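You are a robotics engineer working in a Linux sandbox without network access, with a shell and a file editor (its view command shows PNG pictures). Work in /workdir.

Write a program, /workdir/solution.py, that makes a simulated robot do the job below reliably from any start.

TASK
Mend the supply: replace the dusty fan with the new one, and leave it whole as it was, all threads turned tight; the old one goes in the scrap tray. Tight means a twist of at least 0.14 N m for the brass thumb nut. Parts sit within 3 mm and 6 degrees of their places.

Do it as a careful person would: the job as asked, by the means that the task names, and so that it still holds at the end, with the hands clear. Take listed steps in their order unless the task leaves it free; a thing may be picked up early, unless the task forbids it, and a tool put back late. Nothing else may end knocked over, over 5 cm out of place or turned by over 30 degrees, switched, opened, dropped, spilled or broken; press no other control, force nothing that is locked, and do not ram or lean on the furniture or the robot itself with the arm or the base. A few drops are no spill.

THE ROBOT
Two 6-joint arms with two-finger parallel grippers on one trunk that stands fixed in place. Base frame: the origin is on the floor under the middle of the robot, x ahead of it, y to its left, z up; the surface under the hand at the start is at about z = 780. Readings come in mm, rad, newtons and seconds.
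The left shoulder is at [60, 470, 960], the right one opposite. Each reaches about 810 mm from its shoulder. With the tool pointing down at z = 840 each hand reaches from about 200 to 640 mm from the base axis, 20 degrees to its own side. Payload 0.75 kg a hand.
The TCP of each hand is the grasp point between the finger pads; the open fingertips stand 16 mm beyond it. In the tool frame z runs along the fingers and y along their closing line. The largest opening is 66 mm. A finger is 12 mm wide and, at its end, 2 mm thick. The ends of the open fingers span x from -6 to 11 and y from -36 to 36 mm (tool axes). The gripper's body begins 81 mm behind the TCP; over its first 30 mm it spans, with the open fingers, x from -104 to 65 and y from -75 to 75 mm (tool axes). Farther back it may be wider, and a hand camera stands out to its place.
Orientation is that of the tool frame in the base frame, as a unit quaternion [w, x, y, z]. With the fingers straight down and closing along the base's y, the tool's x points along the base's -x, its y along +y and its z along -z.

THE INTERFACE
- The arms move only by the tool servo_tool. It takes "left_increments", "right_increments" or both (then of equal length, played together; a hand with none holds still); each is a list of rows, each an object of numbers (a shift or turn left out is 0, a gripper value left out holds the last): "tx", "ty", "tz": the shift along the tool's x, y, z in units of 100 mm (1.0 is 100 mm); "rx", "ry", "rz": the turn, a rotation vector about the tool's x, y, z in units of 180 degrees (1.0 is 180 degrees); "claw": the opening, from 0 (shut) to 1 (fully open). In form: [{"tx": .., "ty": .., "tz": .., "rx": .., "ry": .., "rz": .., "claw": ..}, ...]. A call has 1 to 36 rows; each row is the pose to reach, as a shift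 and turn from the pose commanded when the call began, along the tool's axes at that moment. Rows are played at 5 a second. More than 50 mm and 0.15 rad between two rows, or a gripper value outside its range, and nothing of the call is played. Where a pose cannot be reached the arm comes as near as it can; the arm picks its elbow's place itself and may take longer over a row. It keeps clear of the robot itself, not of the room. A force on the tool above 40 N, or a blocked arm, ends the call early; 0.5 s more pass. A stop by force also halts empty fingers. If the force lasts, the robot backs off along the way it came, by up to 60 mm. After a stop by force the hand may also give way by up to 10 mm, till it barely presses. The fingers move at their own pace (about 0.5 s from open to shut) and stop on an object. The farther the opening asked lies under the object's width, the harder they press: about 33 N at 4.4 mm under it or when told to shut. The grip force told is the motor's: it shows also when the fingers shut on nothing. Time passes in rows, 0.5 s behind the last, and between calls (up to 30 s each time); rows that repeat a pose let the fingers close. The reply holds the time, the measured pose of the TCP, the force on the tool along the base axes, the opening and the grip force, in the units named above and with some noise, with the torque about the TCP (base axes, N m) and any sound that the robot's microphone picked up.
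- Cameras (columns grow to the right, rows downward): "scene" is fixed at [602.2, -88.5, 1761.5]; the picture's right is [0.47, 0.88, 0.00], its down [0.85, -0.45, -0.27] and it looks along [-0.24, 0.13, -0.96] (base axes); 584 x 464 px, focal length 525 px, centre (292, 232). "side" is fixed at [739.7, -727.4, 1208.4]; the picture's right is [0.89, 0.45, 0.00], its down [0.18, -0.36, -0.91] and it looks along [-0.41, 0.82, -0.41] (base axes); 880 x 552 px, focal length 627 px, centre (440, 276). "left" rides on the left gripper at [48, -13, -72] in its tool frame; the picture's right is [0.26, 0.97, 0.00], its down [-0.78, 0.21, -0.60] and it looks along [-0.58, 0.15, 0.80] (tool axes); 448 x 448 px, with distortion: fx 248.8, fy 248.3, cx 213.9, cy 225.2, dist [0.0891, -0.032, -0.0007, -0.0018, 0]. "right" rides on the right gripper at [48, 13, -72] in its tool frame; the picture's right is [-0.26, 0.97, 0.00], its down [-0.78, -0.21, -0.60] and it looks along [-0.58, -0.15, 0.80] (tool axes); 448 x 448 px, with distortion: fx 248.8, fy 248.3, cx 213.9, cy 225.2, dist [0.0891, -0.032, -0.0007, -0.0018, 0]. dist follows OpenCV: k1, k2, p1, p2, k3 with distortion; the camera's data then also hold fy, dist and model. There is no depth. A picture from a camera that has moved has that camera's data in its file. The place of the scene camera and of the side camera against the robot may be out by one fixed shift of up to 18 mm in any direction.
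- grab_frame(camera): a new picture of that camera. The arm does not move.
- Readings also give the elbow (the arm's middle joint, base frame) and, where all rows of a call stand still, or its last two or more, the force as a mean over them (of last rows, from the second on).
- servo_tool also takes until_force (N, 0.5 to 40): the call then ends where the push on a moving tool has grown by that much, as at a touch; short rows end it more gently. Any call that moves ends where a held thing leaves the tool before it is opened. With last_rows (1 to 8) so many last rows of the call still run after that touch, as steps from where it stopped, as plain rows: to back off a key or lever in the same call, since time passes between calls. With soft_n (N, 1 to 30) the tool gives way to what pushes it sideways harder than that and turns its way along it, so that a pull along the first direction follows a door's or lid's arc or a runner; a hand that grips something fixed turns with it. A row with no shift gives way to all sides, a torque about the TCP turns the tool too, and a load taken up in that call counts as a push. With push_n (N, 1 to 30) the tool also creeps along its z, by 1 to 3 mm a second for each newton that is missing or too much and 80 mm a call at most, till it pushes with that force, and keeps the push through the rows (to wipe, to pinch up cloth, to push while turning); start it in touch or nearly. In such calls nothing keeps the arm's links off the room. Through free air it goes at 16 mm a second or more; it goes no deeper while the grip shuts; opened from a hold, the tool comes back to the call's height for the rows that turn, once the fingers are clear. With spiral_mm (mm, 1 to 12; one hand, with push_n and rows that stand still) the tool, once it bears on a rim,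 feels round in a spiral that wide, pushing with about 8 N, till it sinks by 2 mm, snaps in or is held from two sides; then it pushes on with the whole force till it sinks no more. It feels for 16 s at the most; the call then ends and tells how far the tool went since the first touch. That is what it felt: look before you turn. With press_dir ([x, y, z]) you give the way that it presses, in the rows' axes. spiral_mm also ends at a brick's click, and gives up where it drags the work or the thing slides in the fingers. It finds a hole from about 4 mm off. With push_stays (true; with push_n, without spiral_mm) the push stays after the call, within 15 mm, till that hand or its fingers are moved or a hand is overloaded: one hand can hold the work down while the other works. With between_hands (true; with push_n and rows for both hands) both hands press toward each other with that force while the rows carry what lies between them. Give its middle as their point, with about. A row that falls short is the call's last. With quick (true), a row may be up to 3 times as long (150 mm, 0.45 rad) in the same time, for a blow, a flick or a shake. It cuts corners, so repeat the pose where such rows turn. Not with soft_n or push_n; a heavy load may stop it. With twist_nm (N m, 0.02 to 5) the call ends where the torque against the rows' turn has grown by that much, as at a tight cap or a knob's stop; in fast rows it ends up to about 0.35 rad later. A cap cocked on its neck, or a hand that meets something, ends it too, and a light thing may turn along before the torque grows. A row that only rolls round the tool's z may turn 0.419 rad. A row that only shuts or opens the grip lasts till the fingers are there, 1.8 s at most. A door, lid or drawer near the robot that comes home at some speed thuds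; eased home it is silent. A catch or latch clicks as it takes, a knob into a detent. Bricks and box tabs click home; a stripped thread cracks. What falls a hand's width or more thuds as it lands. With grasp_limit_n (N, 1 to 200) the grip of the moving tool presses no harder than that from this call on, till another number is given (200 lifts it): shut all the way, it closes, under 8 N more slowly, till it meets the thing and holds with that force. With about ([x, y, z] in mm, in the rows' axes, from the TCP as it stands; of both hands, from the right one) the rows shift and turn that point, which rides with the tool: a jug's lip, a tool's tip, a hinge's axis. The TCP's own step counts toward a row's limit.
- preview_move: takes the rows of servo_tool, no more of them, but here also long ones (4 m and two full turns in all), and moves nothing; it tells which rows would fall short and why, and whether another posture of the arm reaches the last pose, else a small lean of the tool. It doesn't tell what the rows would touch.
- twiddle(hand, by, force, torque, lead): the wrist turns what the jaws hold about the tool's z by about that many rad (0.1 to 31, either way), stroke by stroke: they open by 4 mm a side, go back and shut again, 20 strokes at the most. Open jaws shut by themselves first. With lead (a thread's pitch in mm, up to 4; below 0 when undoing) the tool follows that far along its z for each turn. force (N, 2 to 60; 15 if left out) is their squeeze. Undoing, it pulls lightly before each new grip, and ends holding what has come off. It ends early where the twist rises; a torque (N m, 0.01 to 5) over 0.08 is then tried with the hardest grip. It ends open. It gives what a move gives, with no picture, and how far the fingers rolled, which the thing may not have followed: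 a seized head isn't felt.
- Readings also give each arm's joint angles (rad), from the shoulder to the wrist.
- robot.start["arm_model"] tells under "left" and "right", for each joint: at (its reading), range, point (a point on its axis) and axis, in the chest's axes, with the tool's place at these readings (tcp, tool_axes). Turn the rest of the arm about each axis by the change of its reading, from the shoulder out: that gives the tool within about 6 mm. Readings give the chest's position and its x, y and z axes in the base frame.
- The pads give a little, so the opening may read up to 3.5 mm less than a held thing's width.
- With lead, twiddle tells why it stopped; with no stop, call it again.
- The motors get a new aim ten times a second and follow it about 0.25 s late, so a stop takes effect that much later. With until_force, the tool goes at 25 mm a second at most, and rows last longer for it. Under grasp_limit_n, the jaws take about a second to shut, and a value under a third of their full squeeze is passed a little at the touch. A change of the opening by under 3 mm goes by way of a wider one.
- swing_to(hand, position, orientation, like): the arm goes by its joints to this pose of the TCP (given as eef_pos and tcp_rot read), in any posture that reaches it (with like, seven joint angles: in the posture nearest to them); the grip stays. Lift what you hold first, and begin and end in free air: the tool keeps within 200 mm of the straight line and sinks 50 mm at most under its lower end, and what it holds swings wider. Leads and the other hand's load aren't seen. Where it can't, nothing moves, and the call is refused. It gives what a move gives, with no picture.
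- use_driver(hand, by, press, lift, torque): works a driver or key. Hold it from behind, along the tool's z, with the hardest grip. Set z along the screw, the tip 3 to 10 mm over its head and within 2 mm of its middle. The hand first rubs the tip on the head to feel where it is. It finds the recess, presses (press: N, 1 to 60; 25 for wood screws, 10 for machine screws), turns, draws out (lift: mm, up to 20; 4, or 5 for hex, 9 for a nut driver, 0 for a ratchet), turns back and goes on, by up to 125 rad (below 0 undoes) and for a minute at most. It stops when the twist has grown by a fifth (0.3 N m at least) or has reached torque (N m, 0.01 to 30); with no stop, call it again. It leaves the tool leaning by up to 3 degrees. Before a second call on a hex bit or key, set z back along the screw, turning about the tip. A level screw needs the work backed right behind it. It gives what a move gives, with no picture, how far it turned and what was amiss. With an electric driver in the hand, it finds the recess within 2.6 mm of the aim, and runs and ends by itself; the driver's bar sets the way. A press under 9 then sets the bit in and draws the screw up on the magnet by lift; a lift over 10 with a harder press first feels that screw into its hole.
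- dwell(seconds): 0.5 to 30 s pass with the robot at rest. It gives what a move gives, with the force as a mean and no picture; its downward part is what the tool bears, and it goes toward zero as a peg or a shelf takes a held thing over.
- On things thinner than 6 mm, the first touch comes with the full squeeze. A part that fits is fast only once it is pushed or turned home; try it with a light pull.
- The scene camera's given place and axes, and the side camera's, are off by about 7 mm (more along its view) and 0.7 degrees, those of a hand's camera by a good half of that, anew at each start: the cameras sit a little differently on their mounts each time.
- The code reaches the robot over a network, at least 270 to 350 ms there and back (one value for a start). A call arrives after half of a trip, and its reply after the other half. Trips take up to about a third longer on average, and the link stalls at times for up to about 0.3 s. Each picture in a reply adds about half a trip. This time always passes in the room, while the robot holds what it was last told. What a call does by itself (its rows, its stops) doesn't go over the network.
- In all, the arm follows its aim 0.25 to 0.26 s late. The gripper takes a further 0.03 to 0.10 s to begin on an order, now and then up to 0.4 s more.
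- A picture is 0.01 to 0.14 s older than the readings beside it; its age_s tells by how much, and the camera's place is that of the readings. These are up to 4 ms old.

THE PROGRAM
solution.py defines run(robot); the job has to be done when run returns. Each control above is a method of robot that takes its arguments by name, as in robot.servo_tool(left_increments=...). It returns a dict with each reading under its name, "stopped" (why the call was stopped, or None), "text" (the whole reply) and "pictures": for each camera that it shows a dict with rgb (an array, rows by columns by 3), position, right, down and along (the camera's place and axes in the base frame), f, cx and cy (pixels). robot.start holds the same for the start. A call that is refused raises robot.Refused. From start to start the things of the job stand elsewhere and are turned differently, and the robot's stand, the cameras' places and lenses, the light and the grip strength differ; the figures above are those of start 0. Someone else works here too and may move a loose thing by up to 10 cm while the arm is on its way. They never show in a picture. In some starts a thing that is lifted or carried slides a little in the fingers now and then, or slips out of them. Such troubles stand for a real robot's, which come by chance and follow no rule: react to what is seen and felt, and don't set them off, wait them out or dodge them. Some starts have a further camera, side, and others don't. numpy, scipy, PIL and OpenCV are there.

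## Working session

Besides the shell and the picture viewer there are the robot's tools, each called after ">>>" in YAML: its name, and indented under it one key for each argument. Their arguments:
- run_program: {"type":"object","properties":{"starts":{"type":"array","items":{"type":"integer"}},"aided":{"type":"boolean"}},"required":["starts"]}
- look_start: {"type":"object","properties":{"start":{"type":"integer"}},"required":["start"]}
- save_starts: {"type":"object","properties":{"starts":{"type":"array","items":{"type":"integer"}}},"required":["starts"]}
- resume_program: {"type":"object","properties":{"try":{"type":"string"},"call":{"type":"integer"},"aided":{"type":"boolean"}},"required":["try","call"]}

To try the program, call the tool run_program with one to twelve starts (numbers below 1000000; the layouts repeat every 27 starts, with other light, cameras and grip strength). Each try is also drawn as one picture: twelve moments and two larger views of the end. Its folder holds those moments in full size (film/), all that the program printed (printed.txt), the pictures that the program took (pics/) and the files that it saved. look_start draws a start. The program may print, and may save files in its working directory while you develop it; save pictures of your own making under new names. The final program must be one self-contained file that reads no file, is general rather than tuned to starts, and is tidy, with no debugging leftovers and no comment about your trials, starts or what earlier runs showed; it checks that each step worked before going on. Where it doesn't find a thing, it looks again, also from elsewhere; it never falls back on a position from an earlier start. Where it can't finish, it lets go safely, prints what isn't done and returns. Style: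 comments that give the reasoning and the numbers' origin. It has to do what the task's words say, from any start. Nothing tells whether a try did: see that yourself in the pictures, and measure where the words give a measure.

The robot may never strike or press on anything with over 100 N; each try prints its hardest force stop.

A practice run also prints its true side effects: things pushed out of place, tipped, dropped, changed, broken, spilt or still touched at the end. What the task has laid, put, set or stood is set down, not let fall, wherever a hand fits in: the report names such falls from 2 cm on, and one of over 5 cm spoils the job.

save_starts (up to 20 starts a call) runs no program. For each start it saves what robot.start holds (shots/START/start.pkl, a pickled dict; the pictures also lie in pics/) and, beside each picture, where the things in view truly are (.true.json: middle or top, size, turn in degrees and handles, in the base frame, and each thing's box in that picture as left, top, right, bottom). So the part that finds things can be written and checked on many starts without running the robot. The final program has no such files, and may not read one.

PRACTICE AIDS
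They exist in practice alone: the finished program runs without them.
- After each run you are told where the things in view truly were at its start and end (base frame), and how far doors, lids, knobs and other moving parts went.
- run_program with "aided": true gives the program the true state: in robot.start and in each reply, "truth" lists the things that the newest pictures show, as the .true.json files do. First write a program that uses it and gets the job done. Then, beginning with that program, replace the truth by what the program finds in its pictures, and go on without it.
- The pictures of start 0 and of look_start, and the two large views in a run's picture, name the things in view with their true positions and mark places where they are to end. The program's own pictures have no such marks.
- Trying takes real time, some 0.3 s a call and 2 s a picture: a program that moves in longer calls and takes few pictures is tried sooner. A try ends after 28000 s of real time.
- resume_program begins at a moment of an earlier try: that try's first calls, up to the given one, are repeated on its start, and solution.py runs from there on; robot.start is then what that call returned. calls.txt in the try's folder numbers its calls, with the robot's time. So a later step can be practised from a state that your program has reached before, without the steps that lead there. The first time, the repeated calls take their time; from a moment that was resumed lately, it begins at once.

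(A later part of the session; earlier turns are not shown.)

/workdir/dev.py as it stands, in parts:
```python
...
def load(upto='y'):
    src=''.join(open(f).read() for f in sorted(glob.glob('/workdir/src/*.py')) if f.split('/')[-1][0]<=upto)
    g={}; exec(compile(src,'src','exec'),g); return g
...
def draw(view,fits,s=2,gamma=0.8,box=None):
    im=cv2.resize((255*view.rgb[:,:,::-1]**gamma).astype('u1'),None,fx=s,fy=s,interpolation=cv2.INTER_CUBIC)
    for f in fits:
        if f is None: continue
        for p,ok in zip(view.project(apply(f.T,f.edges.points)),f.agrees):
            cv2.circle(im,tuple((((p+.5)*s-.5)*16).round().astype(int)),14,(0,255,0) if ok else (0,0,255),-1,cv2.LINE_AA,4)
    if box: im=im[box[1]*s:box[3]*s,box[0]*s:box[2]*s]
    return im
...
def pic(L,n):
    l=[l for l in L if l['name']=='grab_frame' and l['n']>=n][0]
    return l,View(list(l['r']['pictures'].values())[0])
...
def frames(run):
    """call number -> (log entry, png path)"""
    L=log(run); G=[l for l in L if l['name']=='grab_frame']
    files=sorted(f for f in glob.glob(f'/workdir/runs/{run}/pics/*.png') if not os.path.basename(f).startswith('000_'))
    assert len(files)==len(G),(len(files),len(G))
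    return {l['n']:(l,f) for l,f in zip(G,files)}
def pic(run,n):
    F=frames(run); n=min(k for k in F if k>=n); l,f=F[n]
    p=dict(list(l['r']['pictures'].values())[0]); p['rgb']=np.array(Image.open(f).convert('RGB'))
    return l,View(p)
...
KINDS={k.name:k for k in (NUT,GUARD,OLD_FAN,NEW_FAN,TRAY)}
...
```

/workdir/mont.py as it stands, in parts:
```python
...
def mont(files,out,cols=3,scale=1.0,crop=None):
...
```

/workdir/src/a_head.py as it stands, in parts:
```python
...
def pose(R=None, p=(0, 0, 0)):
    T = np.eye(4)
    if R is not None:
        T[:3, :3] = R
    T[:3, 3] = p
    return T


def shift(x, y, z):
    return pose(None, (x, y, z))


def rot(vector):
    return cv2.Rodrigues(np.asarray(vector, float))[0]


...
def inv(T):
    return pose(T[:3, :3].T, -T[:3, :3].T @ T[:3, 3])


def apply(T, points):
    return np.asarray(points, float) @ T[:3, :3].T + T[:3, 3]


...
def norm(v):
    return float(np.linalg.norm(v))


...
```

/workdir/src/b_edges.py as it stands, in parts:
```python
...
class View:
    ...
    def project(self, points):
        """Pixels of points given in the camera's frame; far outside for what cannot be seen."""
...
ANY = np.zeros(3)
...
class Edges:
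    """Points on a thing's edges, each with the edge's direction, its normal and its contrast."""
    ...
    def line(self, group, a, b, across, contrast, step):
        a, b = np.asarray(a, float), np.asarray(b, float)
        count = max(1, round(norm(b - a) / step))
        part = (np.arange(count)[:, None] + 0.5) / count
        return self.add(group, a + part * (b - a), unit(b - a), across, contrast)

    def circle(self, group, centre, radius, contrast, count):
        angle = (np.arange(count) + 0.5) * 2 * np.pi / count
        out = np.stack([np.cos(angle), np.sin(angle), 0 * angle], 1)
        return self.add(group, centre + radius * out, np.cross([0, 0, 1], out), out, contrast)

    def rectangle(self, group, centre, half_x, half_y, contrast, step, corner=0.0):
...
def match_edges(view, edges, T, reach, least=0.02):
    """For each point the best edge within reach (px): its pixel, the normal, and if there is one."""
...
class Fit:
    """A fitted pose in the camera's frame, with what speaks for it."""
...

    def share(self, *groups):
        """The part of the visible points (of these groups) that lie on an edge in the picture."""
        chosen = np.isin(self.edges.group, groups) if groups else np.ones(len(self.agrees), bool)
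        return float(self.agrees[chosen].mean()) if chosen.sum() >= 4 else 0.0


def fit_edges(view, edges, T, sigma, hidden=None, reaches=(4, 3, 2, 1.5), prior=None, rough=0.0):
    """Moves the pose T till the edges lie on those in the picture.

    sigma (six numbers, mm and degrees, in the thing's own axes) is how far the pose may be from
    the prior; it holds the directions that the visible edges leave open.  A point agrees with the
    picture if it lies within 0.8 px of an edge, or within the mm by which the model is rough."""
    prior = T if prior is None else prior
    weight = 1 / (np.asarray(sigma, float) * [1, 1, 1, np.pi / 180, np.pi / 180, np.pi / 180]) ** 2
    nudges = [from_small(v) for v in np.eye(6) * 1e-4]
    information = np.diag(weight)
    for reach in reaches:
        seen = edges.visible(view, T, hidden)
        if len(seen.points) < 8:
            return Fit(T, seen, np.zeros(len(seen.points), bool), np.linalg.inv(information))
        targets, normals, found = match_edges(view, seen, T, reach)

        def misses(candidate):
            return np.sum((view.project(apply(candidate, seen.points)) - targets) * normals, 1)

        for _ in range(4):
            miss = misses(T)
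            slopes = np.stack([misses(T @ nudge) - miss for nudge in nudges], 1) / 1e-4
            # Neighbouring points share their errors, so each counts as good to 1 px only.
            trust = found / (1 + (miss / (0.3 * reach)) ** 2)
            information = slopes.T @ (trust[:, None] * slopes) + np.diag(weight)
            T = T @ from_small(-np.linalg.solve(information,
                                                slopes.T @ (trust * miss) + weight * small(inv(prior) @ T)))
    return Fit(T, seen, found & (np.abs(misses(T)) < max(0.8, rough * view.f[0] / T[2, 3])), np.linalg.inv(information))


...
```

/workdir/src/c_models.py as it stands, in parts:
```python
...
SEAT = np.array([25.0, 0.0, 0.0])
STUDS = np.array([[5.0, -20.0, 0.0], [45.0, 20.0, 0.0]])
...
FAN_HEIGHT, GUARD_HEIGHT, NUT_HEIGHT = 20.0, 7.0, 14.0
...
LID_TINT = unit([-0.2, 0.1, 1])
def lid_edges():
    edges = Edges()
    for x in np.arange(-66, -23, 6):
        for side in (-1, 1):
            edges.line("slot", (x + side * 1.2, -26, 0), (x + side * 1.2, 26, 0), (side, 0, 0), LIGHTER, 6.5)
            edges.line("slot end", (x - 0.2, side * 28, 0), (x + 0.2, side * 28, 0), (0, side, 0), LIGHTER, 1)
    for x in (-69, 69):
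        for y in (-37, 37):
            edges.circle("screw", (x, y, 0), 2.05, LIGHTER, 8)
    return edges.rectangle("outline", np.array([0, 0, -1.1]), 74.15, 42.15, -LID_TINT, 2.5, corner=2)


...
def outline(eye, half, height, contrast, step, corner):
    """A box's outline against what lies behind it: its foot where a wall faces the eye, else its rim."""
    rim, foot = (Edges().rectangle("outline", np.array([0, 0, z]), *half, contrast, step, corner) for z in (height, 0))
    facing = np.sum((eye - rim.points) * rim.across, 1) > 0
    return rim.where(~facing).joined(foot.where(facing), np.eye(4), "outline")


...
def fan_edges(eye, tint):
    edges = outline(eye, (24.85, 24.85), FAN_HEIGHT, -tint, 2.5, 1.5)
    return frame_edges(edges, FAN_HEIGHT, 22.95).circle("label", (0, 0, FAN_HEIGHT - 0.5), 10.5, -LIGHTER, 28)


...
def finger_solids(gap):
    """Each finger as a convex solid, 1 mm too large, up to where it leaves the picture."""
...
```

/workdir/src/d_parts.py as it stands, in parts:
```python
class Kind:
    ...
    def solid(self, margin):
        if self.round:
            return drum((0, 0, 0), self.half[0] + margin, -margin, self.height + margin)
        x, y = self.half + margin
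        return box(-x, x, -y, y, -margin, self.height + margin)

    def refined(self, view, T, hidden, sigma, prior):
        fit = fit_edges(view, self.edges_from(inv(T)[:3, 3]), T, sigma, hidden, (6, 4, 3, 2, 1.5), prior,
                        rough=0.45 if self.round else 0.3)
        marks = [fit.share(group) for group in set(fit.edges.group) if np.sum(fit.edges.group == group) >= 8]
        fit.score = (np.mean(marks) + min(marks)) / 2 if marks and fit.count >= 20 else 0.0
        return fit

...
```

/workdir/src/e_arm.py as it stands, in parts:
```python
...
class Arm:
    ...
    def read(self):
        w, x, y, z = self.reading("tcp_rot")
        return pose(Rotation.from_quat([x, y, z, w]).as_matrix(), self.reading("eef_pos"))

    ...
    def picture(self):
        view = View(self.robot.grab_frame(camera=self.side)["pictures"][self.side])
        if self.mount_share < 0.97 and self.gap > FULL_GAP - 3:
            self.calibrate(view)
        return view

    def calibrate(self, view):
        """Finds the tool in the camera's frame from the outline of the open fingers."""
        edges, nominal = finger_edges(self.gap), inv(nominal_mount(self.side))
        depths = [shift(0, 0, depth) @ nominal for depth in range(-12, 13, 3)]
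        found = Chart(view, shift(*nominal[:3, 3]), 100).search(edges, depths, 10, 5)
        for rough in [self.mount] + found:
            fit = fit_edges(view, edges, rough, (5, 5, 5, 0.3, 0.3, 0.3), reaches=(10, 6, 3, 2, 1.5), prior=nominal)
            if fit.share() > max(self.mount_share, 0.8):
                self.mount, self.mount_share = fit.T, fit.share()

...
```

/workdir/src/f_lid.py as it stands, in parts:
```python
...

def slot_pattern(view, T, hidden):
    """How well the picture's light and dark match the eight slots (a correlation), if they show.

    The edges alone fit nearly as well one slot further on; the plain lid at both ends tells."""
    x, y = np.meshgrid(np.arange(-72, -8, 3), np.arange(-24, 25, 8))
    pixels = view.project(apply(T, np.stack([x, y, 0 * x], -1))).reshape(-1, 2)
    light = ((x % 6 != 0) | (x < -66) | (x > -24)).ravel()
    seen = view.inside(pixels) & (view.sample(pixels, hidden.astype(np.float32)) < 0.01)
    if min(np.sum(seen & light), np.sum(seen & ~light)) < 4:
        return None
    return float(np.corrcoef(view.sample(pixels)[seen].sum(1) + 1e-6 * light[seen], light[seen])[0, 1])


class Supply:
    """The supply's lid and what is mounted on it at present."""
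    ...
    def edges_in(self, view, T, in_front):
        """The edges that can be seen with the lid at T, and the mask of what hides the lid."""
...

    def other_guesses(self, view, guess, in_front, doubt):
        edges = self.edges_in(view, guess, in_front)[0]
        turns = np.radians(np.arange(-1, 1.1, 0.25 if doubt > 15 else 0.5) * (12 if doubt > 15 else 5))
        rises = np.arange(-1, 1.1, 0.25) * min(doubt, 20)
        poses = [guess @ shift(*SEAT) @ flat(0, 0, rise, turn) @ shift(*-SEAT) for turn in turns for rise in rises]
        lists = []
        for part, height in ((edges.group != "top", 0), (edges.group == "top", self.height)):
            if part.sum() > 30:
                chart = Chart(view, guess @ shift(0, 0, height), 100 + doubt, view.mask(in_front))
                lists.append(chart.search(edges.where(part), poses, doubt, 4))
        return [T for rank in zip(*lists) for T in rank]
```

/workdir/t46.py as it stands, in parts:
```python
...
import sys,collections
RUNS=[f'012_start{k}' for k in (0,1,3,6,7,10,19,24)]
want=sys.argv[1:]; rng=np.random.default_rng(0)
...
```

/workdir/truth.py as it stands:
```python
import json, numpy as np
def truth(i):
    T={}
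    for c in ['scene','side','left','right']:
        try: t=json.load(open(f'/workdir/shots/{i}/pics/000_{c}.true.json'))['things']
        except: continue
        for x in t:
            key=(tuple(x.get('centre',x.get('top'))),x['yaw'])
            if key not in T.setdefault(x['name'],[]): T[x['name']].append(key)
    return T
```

View /workdir/v/m.png

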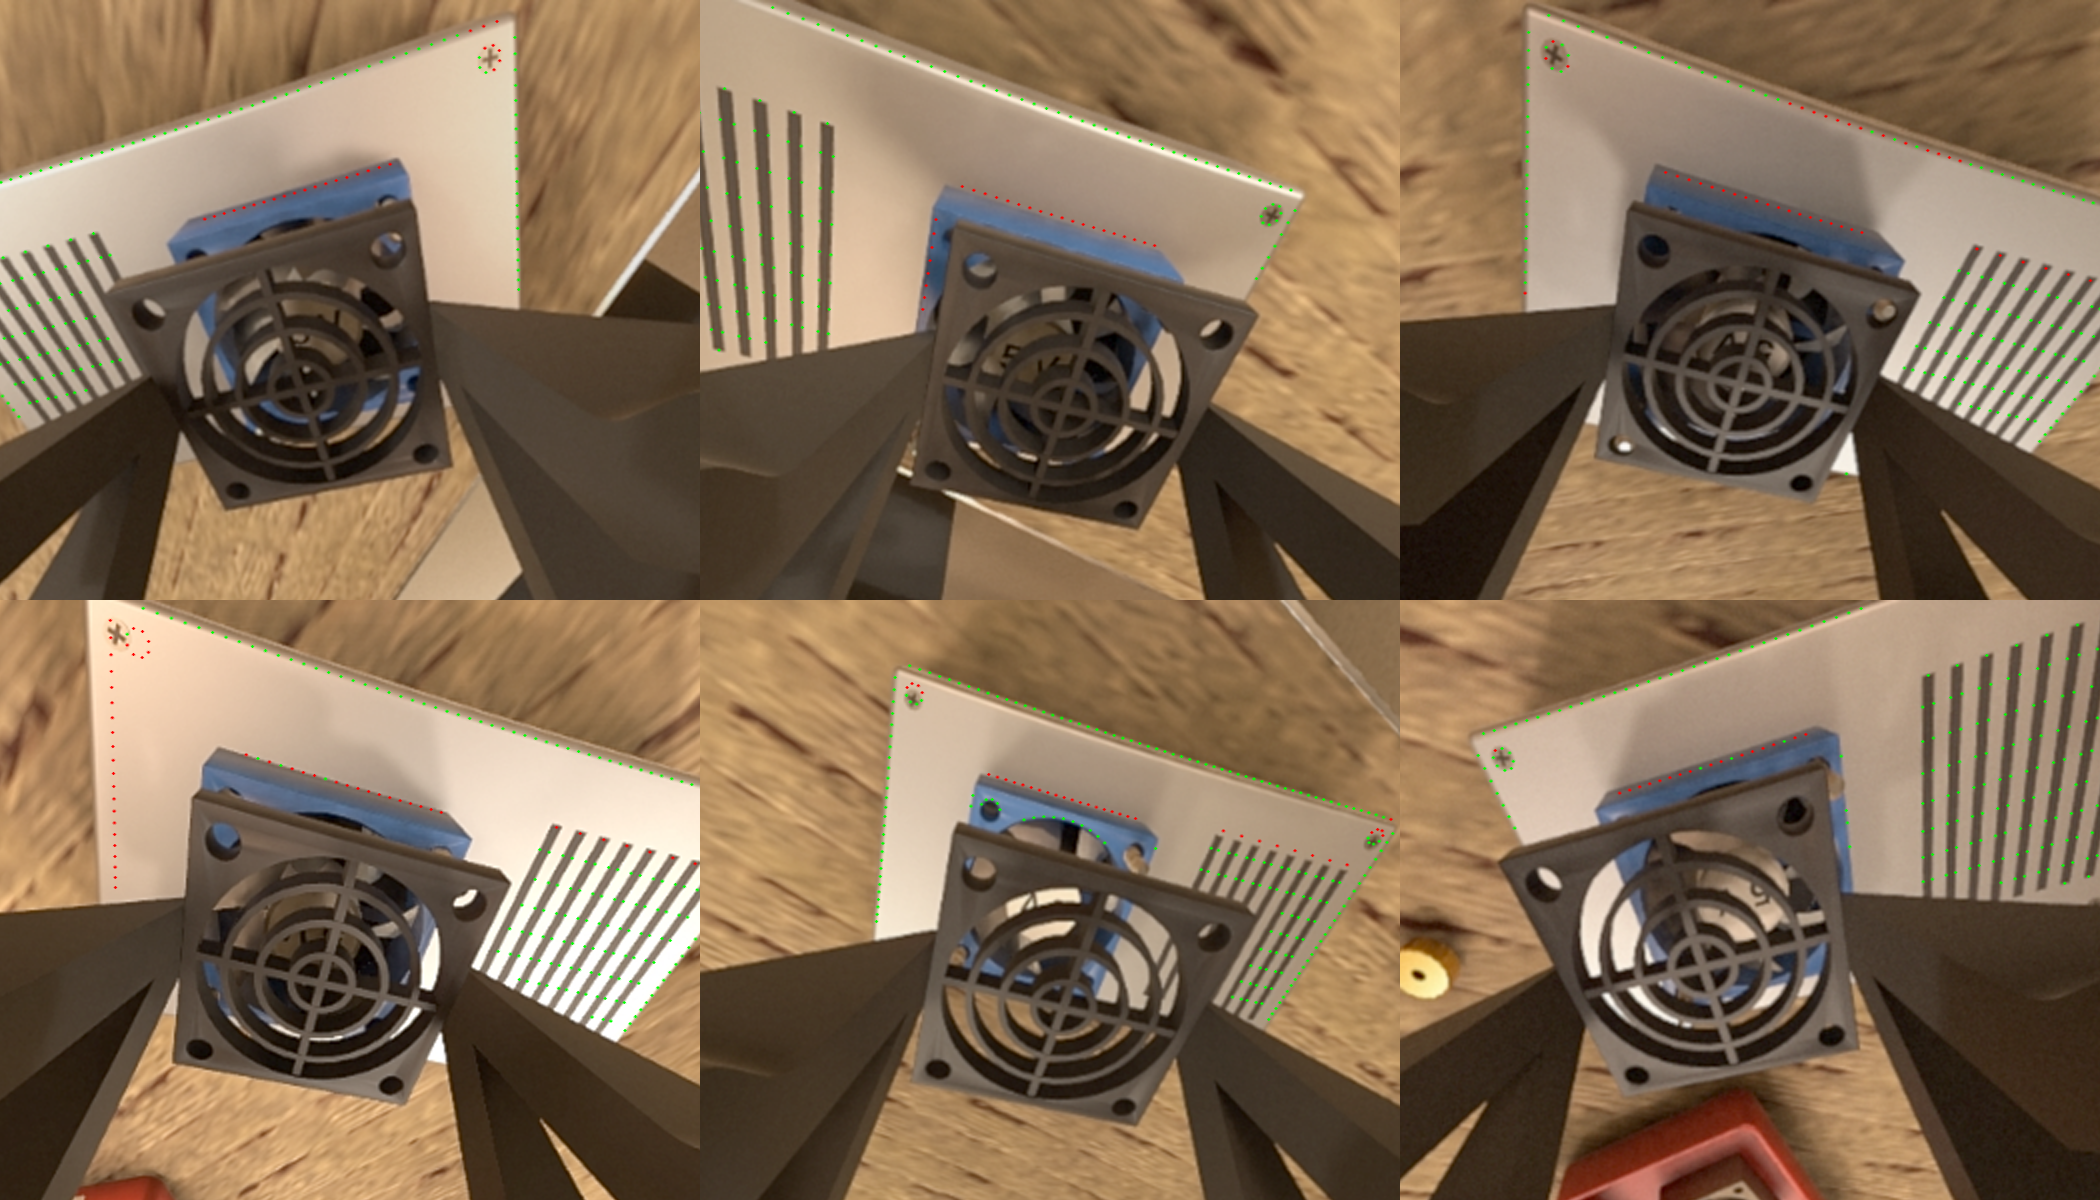

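```bash
cd /workdir && python3 - <<'EOF'
p='src/c_models.py'; s=open(p).read()
s=s.replace('''    edges = outline(eye, (24.85, 24.85), FAN_HEIGHT, -tint, 2.5, 1.5)
''','''    edges = outline(eye, (24.85, 24.85), FAN_HEIGHT, -tint, 2.5, 1.5)
    edges.contrast[edges.points[:, 2] == 0] = ANY       # the walls fade to grey at their foot
''')
s=s.replace('edges.line("slot end", (x - 0.2','edges.line("marks", (x - 0.2').replace('edges.circle("screw", (x, y, 0)','edges.circle("marks", (x, y, 0)')
s=s.replace('''    return edges.rectangle("outline", np.array([0, 0, -1.1]), 74.15, 42.15, -LID_TINT, 2.5, corner=2)
''','''    for side, end in ((-1, "slot end"), (1, "fan end")):
        edges.line("side", (-72, side * 42.15, -1.1), (72, side * 42.15, -1.1), (0, side, 0), -LID_TINT, 2.5)
        edges.line(end, (side * 74.15, -40, -1.1), (side * 74.15, 40, -1.1), (side, 0, 0), -LID_TINT, 2.5)
    return edges
''')
open(p,'w').write(s)
p='src/f_lid.py'; s=open(p).read()
a=s.index('    def refined'); b=s.index('    def other_guesses')
s=s[:a]+'''    def refined(self, view, T, in_front):
        """The fit next to T.  The slots alone leave the tilt open, so it is held till the ends are found."""
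        for tilt, reaches in ((0.3, (6, 4, 3)), (3, (3, 2, 1.5))):
            edges, hidden = self.edges_in(view, T, in_front)
            fit = fit_edges(view, edges, T, (20, 20, 20, tilt, tilt, 5), reaches=reaches)
            T = fit.T
        pattern = slot_pattern(view, T, hidden)
        marks = fit.marks() + ([] if pattern is None else [pattern])
        fit.score = float(np.mean(marks)) if len(marks) >= 3 and fit.count >= 60 else 0.0
        return fit

    def fit(self, view, guess, in_front, doubt):
        """The lid in the camera's frame; doubt (mm) is how far it may lie from the guess."""
        best = self.refined(view, guess, in_front)
        for T in self.other_guesses(view, guess, in_front, doubt) if best.score < SURE else ():
            best = max(best, self.refined(view, T, in_front), key=lambda fit: fit.score)
            if best.score >= SURE:
                break
        return best

'''+s[b:]
s=s.replace('''def slot_pattern''','''SURE = 0.9


def slot_pattern''')
open(p,'w').write(s)
p='src/b_edges.py'; s=open(p).read()
a=s.index('    def share(self'); b=s.index('def fit_edges')
s=s[:a]+'''    def marks(self):
        """For each group of edges that shows, the part of its points that lie on an edge in the picture."""
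        groups = [self.agrees[self.edges.group == group] for group in np.unique(self.edges.group)]
        return [float(agrees.mean()) for agrees in groups if len(agrees) >= 8]


'''+s[b:]
open(p,'w').write(s)
p='src/d_parts.py'; s=open(p).read()
s=s.replace('''        marks = [fit.share(group) for group in set(fit.edges.group) if np.sum(fit.edges.group == group) >= 8]''','''        marks = fit.marks()''')
open(p,'w').write(s)
p='src/e_arm.py'; s=open(p).read()
s=s.replace('''            if fit.share() > max(self.mount_share, 0.8):
                self.mount, self.mount_share = fit.T, fit.share()''','''            share = fit.count / len(edges.points)
            if share > max(self.mount_share, 0.8):
                self.mount, self.mount_share = fit.T, share''')
open(p,'w').write(s)
EOF
cat >> dev.py <<'EOF'
def share(fit,*groups):
    c=np.isin(fit.edges.group,groups) if groups else np.ones(len(fit.agrees),bool)
    return float(fit.agrees[c].mean()) if c.sum()>=4 else 0.0
Fit.share=share
EOF
cat > t49.py <<'EOF'
# replay: lid fits chained from the previous fit + camera motion; rivals from +-1 slot and the logged fit
from dev import *
import sys,time
RUNS=[f'012_start{k}' for k in map(int,sys.argv[2:])]
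out=[]
def marks(S,v,fit,front):
    hidden=S.edges_in(v,fit.T,front)[1]; p=slot_pattern(v,fit.T,hidden)
    return ' '.join(f"{g}:{fit.share(g):.2f}/{(fit.edges.group==g).sum()}" for g in np.unique(fit.edges.group))+(f' p{p:.2f}' if p is not None else '')
for run in RUNS:
    prev=None
    for n,(l,_) in sorted(frames(run).items()):
        fs=[f for f in l.get('fits',[]) if f['kind']=='lid']
        if not fs: continue
        f=fs[0]; l,v=pic(run,n)
        S=Supply(np.eye(4)); S.parts=[KINDS[p] for p in f['parts']]; S.nuts=f['nuts']
        front=[apply(f['mount'],s) for s in finger_solids(f['gap'])]+([apply(f['mount']@f['hold'],KINDS[f['held']].solid(1.5))] if f['held'] else [])
        near=prev is not None and n-prev[0]<5
        guess=inv(v.given)@prev[1] if near else f['T']
        t=time.process_time(); first=S.refined(v,guess,front); t1=time.process_time()-t
        best=first if first.score>=SURE else S.fit(v,guess,front,8)
        t=time.process_time()-t
        fits=[S.refined(v,T,front) for T in (best.T@shift(6,0,0),best.T@shift(-6,0,0),f['T'],best.T@shift(*SEAT)@pose(rot((0,.06,0)),(0,0,0))@shift(*-SEAT))] if f['held'] or n%5==0 else []
        off=lambda T:(inv(best.T)@T@shift(*SEAT))[:3,3]-SEAT
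        rival=max([x for x in fits if norm(off(x.T))>1.5],key=lambda x:x.score,default=None)
        prev=(n,v.given@best.T)
        out.append(dict(run=run,n=n,f=f,T=best.T,t=(t1,t),first=first.score,score=best.score,marks=marks(S,v,best,front),rival=rival and (rival.score,marks(S,v,rival,front),off(rival.T)),off=off(f['T']),jump=off(guess),near=near))
pickle.dump(out,open(sys.argv[1],'wb')); print(len(out))
EOF
cat > t50.py <<'EOF'
from dev import *
D=pickle.load(open('lidA.pkl','rb'))+pickle.load(open('lidB.pkl','rb'))
s=np.array([d['score'] for d in D]); print('best score pct',np.percentile(s,[0,1,5,25,50]),'searched',np.mean([d['first']<SURE for d in D]),'time',np.mean([d['t'] for d in D],0))
r=np.array([d['rival'][0] if d['rival'] else 0 for d in D]); print('rival pct',np.percentile(r[r>0],[50,75,95,99,100])); print('margin',np.percentile(s-r,[0,1,5,25]))
print('jump z pct',np.percentile([abs(d['jump'][2]) for d in D if d['near']],[50,90,99,100]),'xy',np.percentile([norm(d['jump'][:2]) for d in D if d['near']],[50,90,99,100]))
for d in sorted(D,key=lambda d:d['score']-(d['rival'][0] if d['rival'] else 0))[:8]:
    print(d['run'][9:],d['n'],d['f']['held'],f"{d['score']:.2f}",d['marks'],'\n      | rival',f"{d['rival'][0]:.2f}",d['rival'][1],d['rival'][2].round(1))
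for d in sorted(D,key=lambda d:d['score'])[:8]:
    print(d['run'][9:],d['n'],d['f']['held'],f"{d['score']:.2f}",d['marks'])
for d in sorted([d for d in D if d['near']],key=lambda d:-abs(d['jump'][2]))[:6]:
    print('jump',d['run'][9:],d['n'],d['f']['held'],f"{d['score']:.2f}",d['marks'],d['jump'])
EOF
export OMP_NUM_THREADS=1 OPENBLAS_NUM_THREADS=1; time (python3 t49.py lidA.pkl 0 1 3 & python3 t49.py lidB.pkl 6 7 10 19 24; wait); python3 t50.py
```

```text
464
581
best score pct [0.   0.44 0.74 0.83 0.9 ] searched 0.5368421052631579 time [0.04 0.27]
rival pct [0.55 0.67 0.77 0.84 0.95]
margin [-0.94  0.    0.07  0.29]
jump z pct [ 0.12  0.45  5.36 10.  ] xy [ 0.33  1.84  8.62 14.43]
7 665 None 0.00 marks:0.17/6 side:0.00/55 slot:0.15/55 top:0.29/146 p0.22 
      | rival 0.94 fan end:0.80/5 marks:0.89/18 side:1.00/67 slot:1.00/81 top:0.88/98 p0.91 [ 7.  20.5  4.8]
7 25 None 0.44 fan end:0.00/2 marks:0.00/16 side:0.06/53 slot:0.83/78 slot end:0.83/29 top:0.16/123 p0.73 
      | rival 0.95 marks:0.87/23 side:1.00/35 slot:1.00/101 slot end:1.00/27 top:0.90/142 p0.94 [  2.6 -28.5   4.8]
7 35 None 0.51 fan end:0.83/29 marks:0.25/32 side:0.00/66 slot:0.72/116 slot end:0.81/27 top:0.26/156 p0.72 
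      | rival 0.93 fan end:1.00/24 marks:0.59/32 side:1.00/65 slot:1.00/83 slot end:0.95/22 top:0.97/139 p0.99 [  0.1 -13.5   0.2]
19 364 guard 0.87 fan end:0.00/7 marks:0.39/18 side:1.00/34 slot:1.00/123 slot end:0.88/24 top:1.00/20 p0.98 
      | rival 0.88 fan end:1.00/7 marks:0.94/17 side:1.00/34 slot:1.00/121 slot end:1.00/24 top:0.35/23 p0.98 [1.6 0.  6.8]
19 361 guard 0.73 fan end:0.00/8 marks:0.54/26 side:1.00/40 slot:1.00/128 slot end:0.61/28 top:1.00/19 p0.98 
      | rival 0.74 fan end:1.00/8 marks:0.57/23 side:1.00/42 slot:0.88/127 slot end:0.00/27 top:0.95/20 p0.75 [ 6.   0.1 -1.8]
real	3m11.948s
user	6m14.954s
sys	0m3.333s
Traceback (most recent call last):
  File "/workdir/t50.py", line 7, in <module>
    print(d['run'][9:],d['n'],d['f']['held'],f"{d['score']:.2f}",d['marks'],'\n      | rival',f"{d['rival'][0]:.2f}",d['rival'][1],d['rival'][2].round(1))
                                                                                                 ~~~~~~~~~~^^^
TypeError: 'NoneType' object is not subscriptable
```

```bash
cd /workdir && python3 - <<'EOF'
from dev import *
import collections,re
D=pickle.load(open('lidA.pkl','rb'))+pickle.load(open('lidB.pkl','rb'))
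G=collections.defaultdict(list)
for d in D:
    if d['score']>0.7:
        for g,s in re.findall(r' ?([a-z ]+):([\d.]+)/',d['marks']): G[g,d['f']['held'] in('guard','new fan')].append(float(s))
for k in sorted(G): print(k,len(G[k]),np.percentile(G[k],[1,5,25,50]))
# offsets of screws / slot ends / foot in good fits
res=collections.defaultdict(list)
for d in D[::4]:
    if d['score']<0.8 or d['f']['held']=='guard': continue
    l,v=pic(d['run'],d['n']); f=d['f']; T=d['T']
    S=Supply(np.eye(4)); S.parts=[KINDS[p] for p in f['parts']]; S.nuts=f['nuts']
    front=[apply(f['mount'],s) for s in finger_solids(f['gap'])]+([apply(f['mount']@f['hold'],KINDS[f['held']].solid(1.5))] if f['held'] else [])
    e=S.edges_in(v,T,front)[0]; t,nr,found=match_edges(v,e,T,2.5,0.02); pix=v.project(apply(T,e.points))
    scale=np.abs(np.sum((v.project(apply(T,e.points+e.across))-pix)*nr,1)); off=np.sum((t-pix)*nr,1)/scale
    for name,c in dict(screw=(e.group=='marks')&(np.abs(e.points[:,1])>30),slotend=(e.group=='marks')&(np.abs(e.points[:,1])<30),foot=(e.group=='top')&(e.points[:,2]==0)&bool(S.parts),gfoot=(e.group=='top')&(e.points[:,2]==20)&(len(S.parts)==2)).items():
        if c.sum()>3 and found[c].any(): res[name,d['run'][9:]].append((found[c].mean(),np.median(off[c&found]),off[c&found].std()))
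for k in sorted(res): print(k,len(res[k]),np.median(res[k],0))
EOF
```

```text
('fan end', False) 551 [0.  0.  0.8 1. ]
('fan end', True) 428 [0.91 0.93 1.   1.  ]
('marks', False) 586 [0.   0.32 0.62 0.73]
('marks', True) 428 [0.21 0.25 0.5  0.67]
('side', False) 586 [0.27 0.61 0.86 0.97]
('side', True) 428 [0.68 0.8  0.98 1.  ]
('slot', False) 537 [0. 0. 1. 1.]
('slot', True) 428 [0.94 1.   1.   1.  ]
('slot end', False) 341 [0.   0.   0.84 0.96]
('slot end', True) 407 [0.11 0.87 0.96 1.  ]
('top', False) 573 [0.   0.85 0.93 0.97]
('top', True) 369 [0.   0.   0.13 0.42]
('foot', '0') 2 [1.   0.1  0.03]
('foot', '1') 4 [1.   0.2  0.06]
('foot', '10') 2 [1.   0.07 0.05]
('foot', '7') 1 [1.   0.12 0.05]
('gfoot', '0') 9 [1.   0.02 0.03]
('gfoot', '1') 15 [1.   0.03 0.56]
('gfoot', '10') 5 [ 1.   -0.12  0.07]
('gfoot', '19') 12 [ 1.   -0.17  0.15]
('gfoot', '24') 12 [ 1.   -0.03  0.09]
('gfoot', '3') 13 [ 1.   -0.04  0.04]
('gfoot', '6') 4 [1.   0.02 0.03]
('gfoot', '7') 19 [ 1.   -0.05  0.04]
('screw', '0') 13 [ 1.   -0.02  0.33]
('screw', '1') 42 [ 0.81 -0.34  0.42]
('screw', '10') 12 [ 1.   -0.35  0.37]
('screw', '19') 16 [1.   0.03 0.23]
('screw', '24') 11 [1.   0.05 0.33]
('screw', '3') 16 [ 0.97 -0.39  0.5 ]
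('screw', '6') 16 [1.   0.05 0.22]
('screw', '7') 36 [ 1.   -0.15  0.45]
('slotend', '0') 12 [ 1.   -0.09  0.16]
('slotend', '1') 38 [ 1.   -0.21  0.06]
('slotend', '10') 11 [ 1.   -0.01  0.18]
('slotend', '19') 16 [1.   0.08 0.05]
('slotend', '24') 15 [1.   0.1  0.05]
('slotend', '3') 15 [1.   0.06 0.06]
('slotend', '6') 12 [ 1.   -0.03  0.09]
('slotend', '7') 30 [ 1.   -0.07  0.07]
```

```bash
cd /workdir && cat > t51.py <<'EOF'
from dev import *
import sys
D=pickle.load(open('lidA.pkl','rb'))+pickle.load(open('lidB.pkl','rb'))
ims=[]
for run,n in [('012_start0',404),('012_start3',391),('012_start7',389),('012_start19',364)]:
    d=[d for d in D if d['run']==run and d['n']==n][0]; f=d['f']
    l,v=pic(run,n); S=Supply(np.eye(4)); S.parts=[KINDS[p] for p in f['parts']]; S.nuts=f['nuts']
    front=[apply(f['mount'],s) for s in finger_solids(f['gap'])]+([apply(f['mount']@f['hold'],KINDS[f['held']].solid(1.5))] if f['held'] else [])
    fit=S.refined(v,d['T'],front); print(run,n,d['marks'],d['off'],np.sqrt(np.diag(fit.spread))[:3])
    e=Edges().rectangle('a',np.array([25,0,20.]),25,25,ANY,2)
    for s in STUDS: e.circle('s',s+(0,0,34),2,ANY,10)
    ims.append(draw(v,[fit,Fit(fit.T,e,np.zeros(len(e.points),bool),None)],s=3,gamma=.7,box=(60,0,400,230)))
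mont.mont(ims,'/workdir/v/m.png',2,1)
EOF
python3 t51.py
```

```text
012_start0 404 fan end:1.00/21 marks:0.65/17 side:0.94/54 slot:1.00/71 slot end:1.00/18 top:0.26/19 p0.98 [ 0.01  0.01 -0.  ] [0.14 0.04 0.2 ]
012_start3 391 fan end:1.00/20 marks:0.29/24 side:1.00/55 slot:1.00/87 slot end:1.00/23 top:0.26/19 p1.00 [-1.81  0.03 -4.61] [0.11 0.04 0.14]
012_start7 389 fan end:0.95/20 marks:0.29/24 side:0.79/58 slot:1.00/89 slot end:1.00/22 top:0.37/19 p0.98 [ 0.01 -0.05 -0.04] [0.11 0.05 0.16]
012_start19 364 fan end:0.00/7 marks:0.39/18 side:1.00/34 slot:1.00/123 slot end:0.88/24 top:1.00/20 p0.98 [1.58 0.03 6.75] [0.26 0.07 0.79]
```

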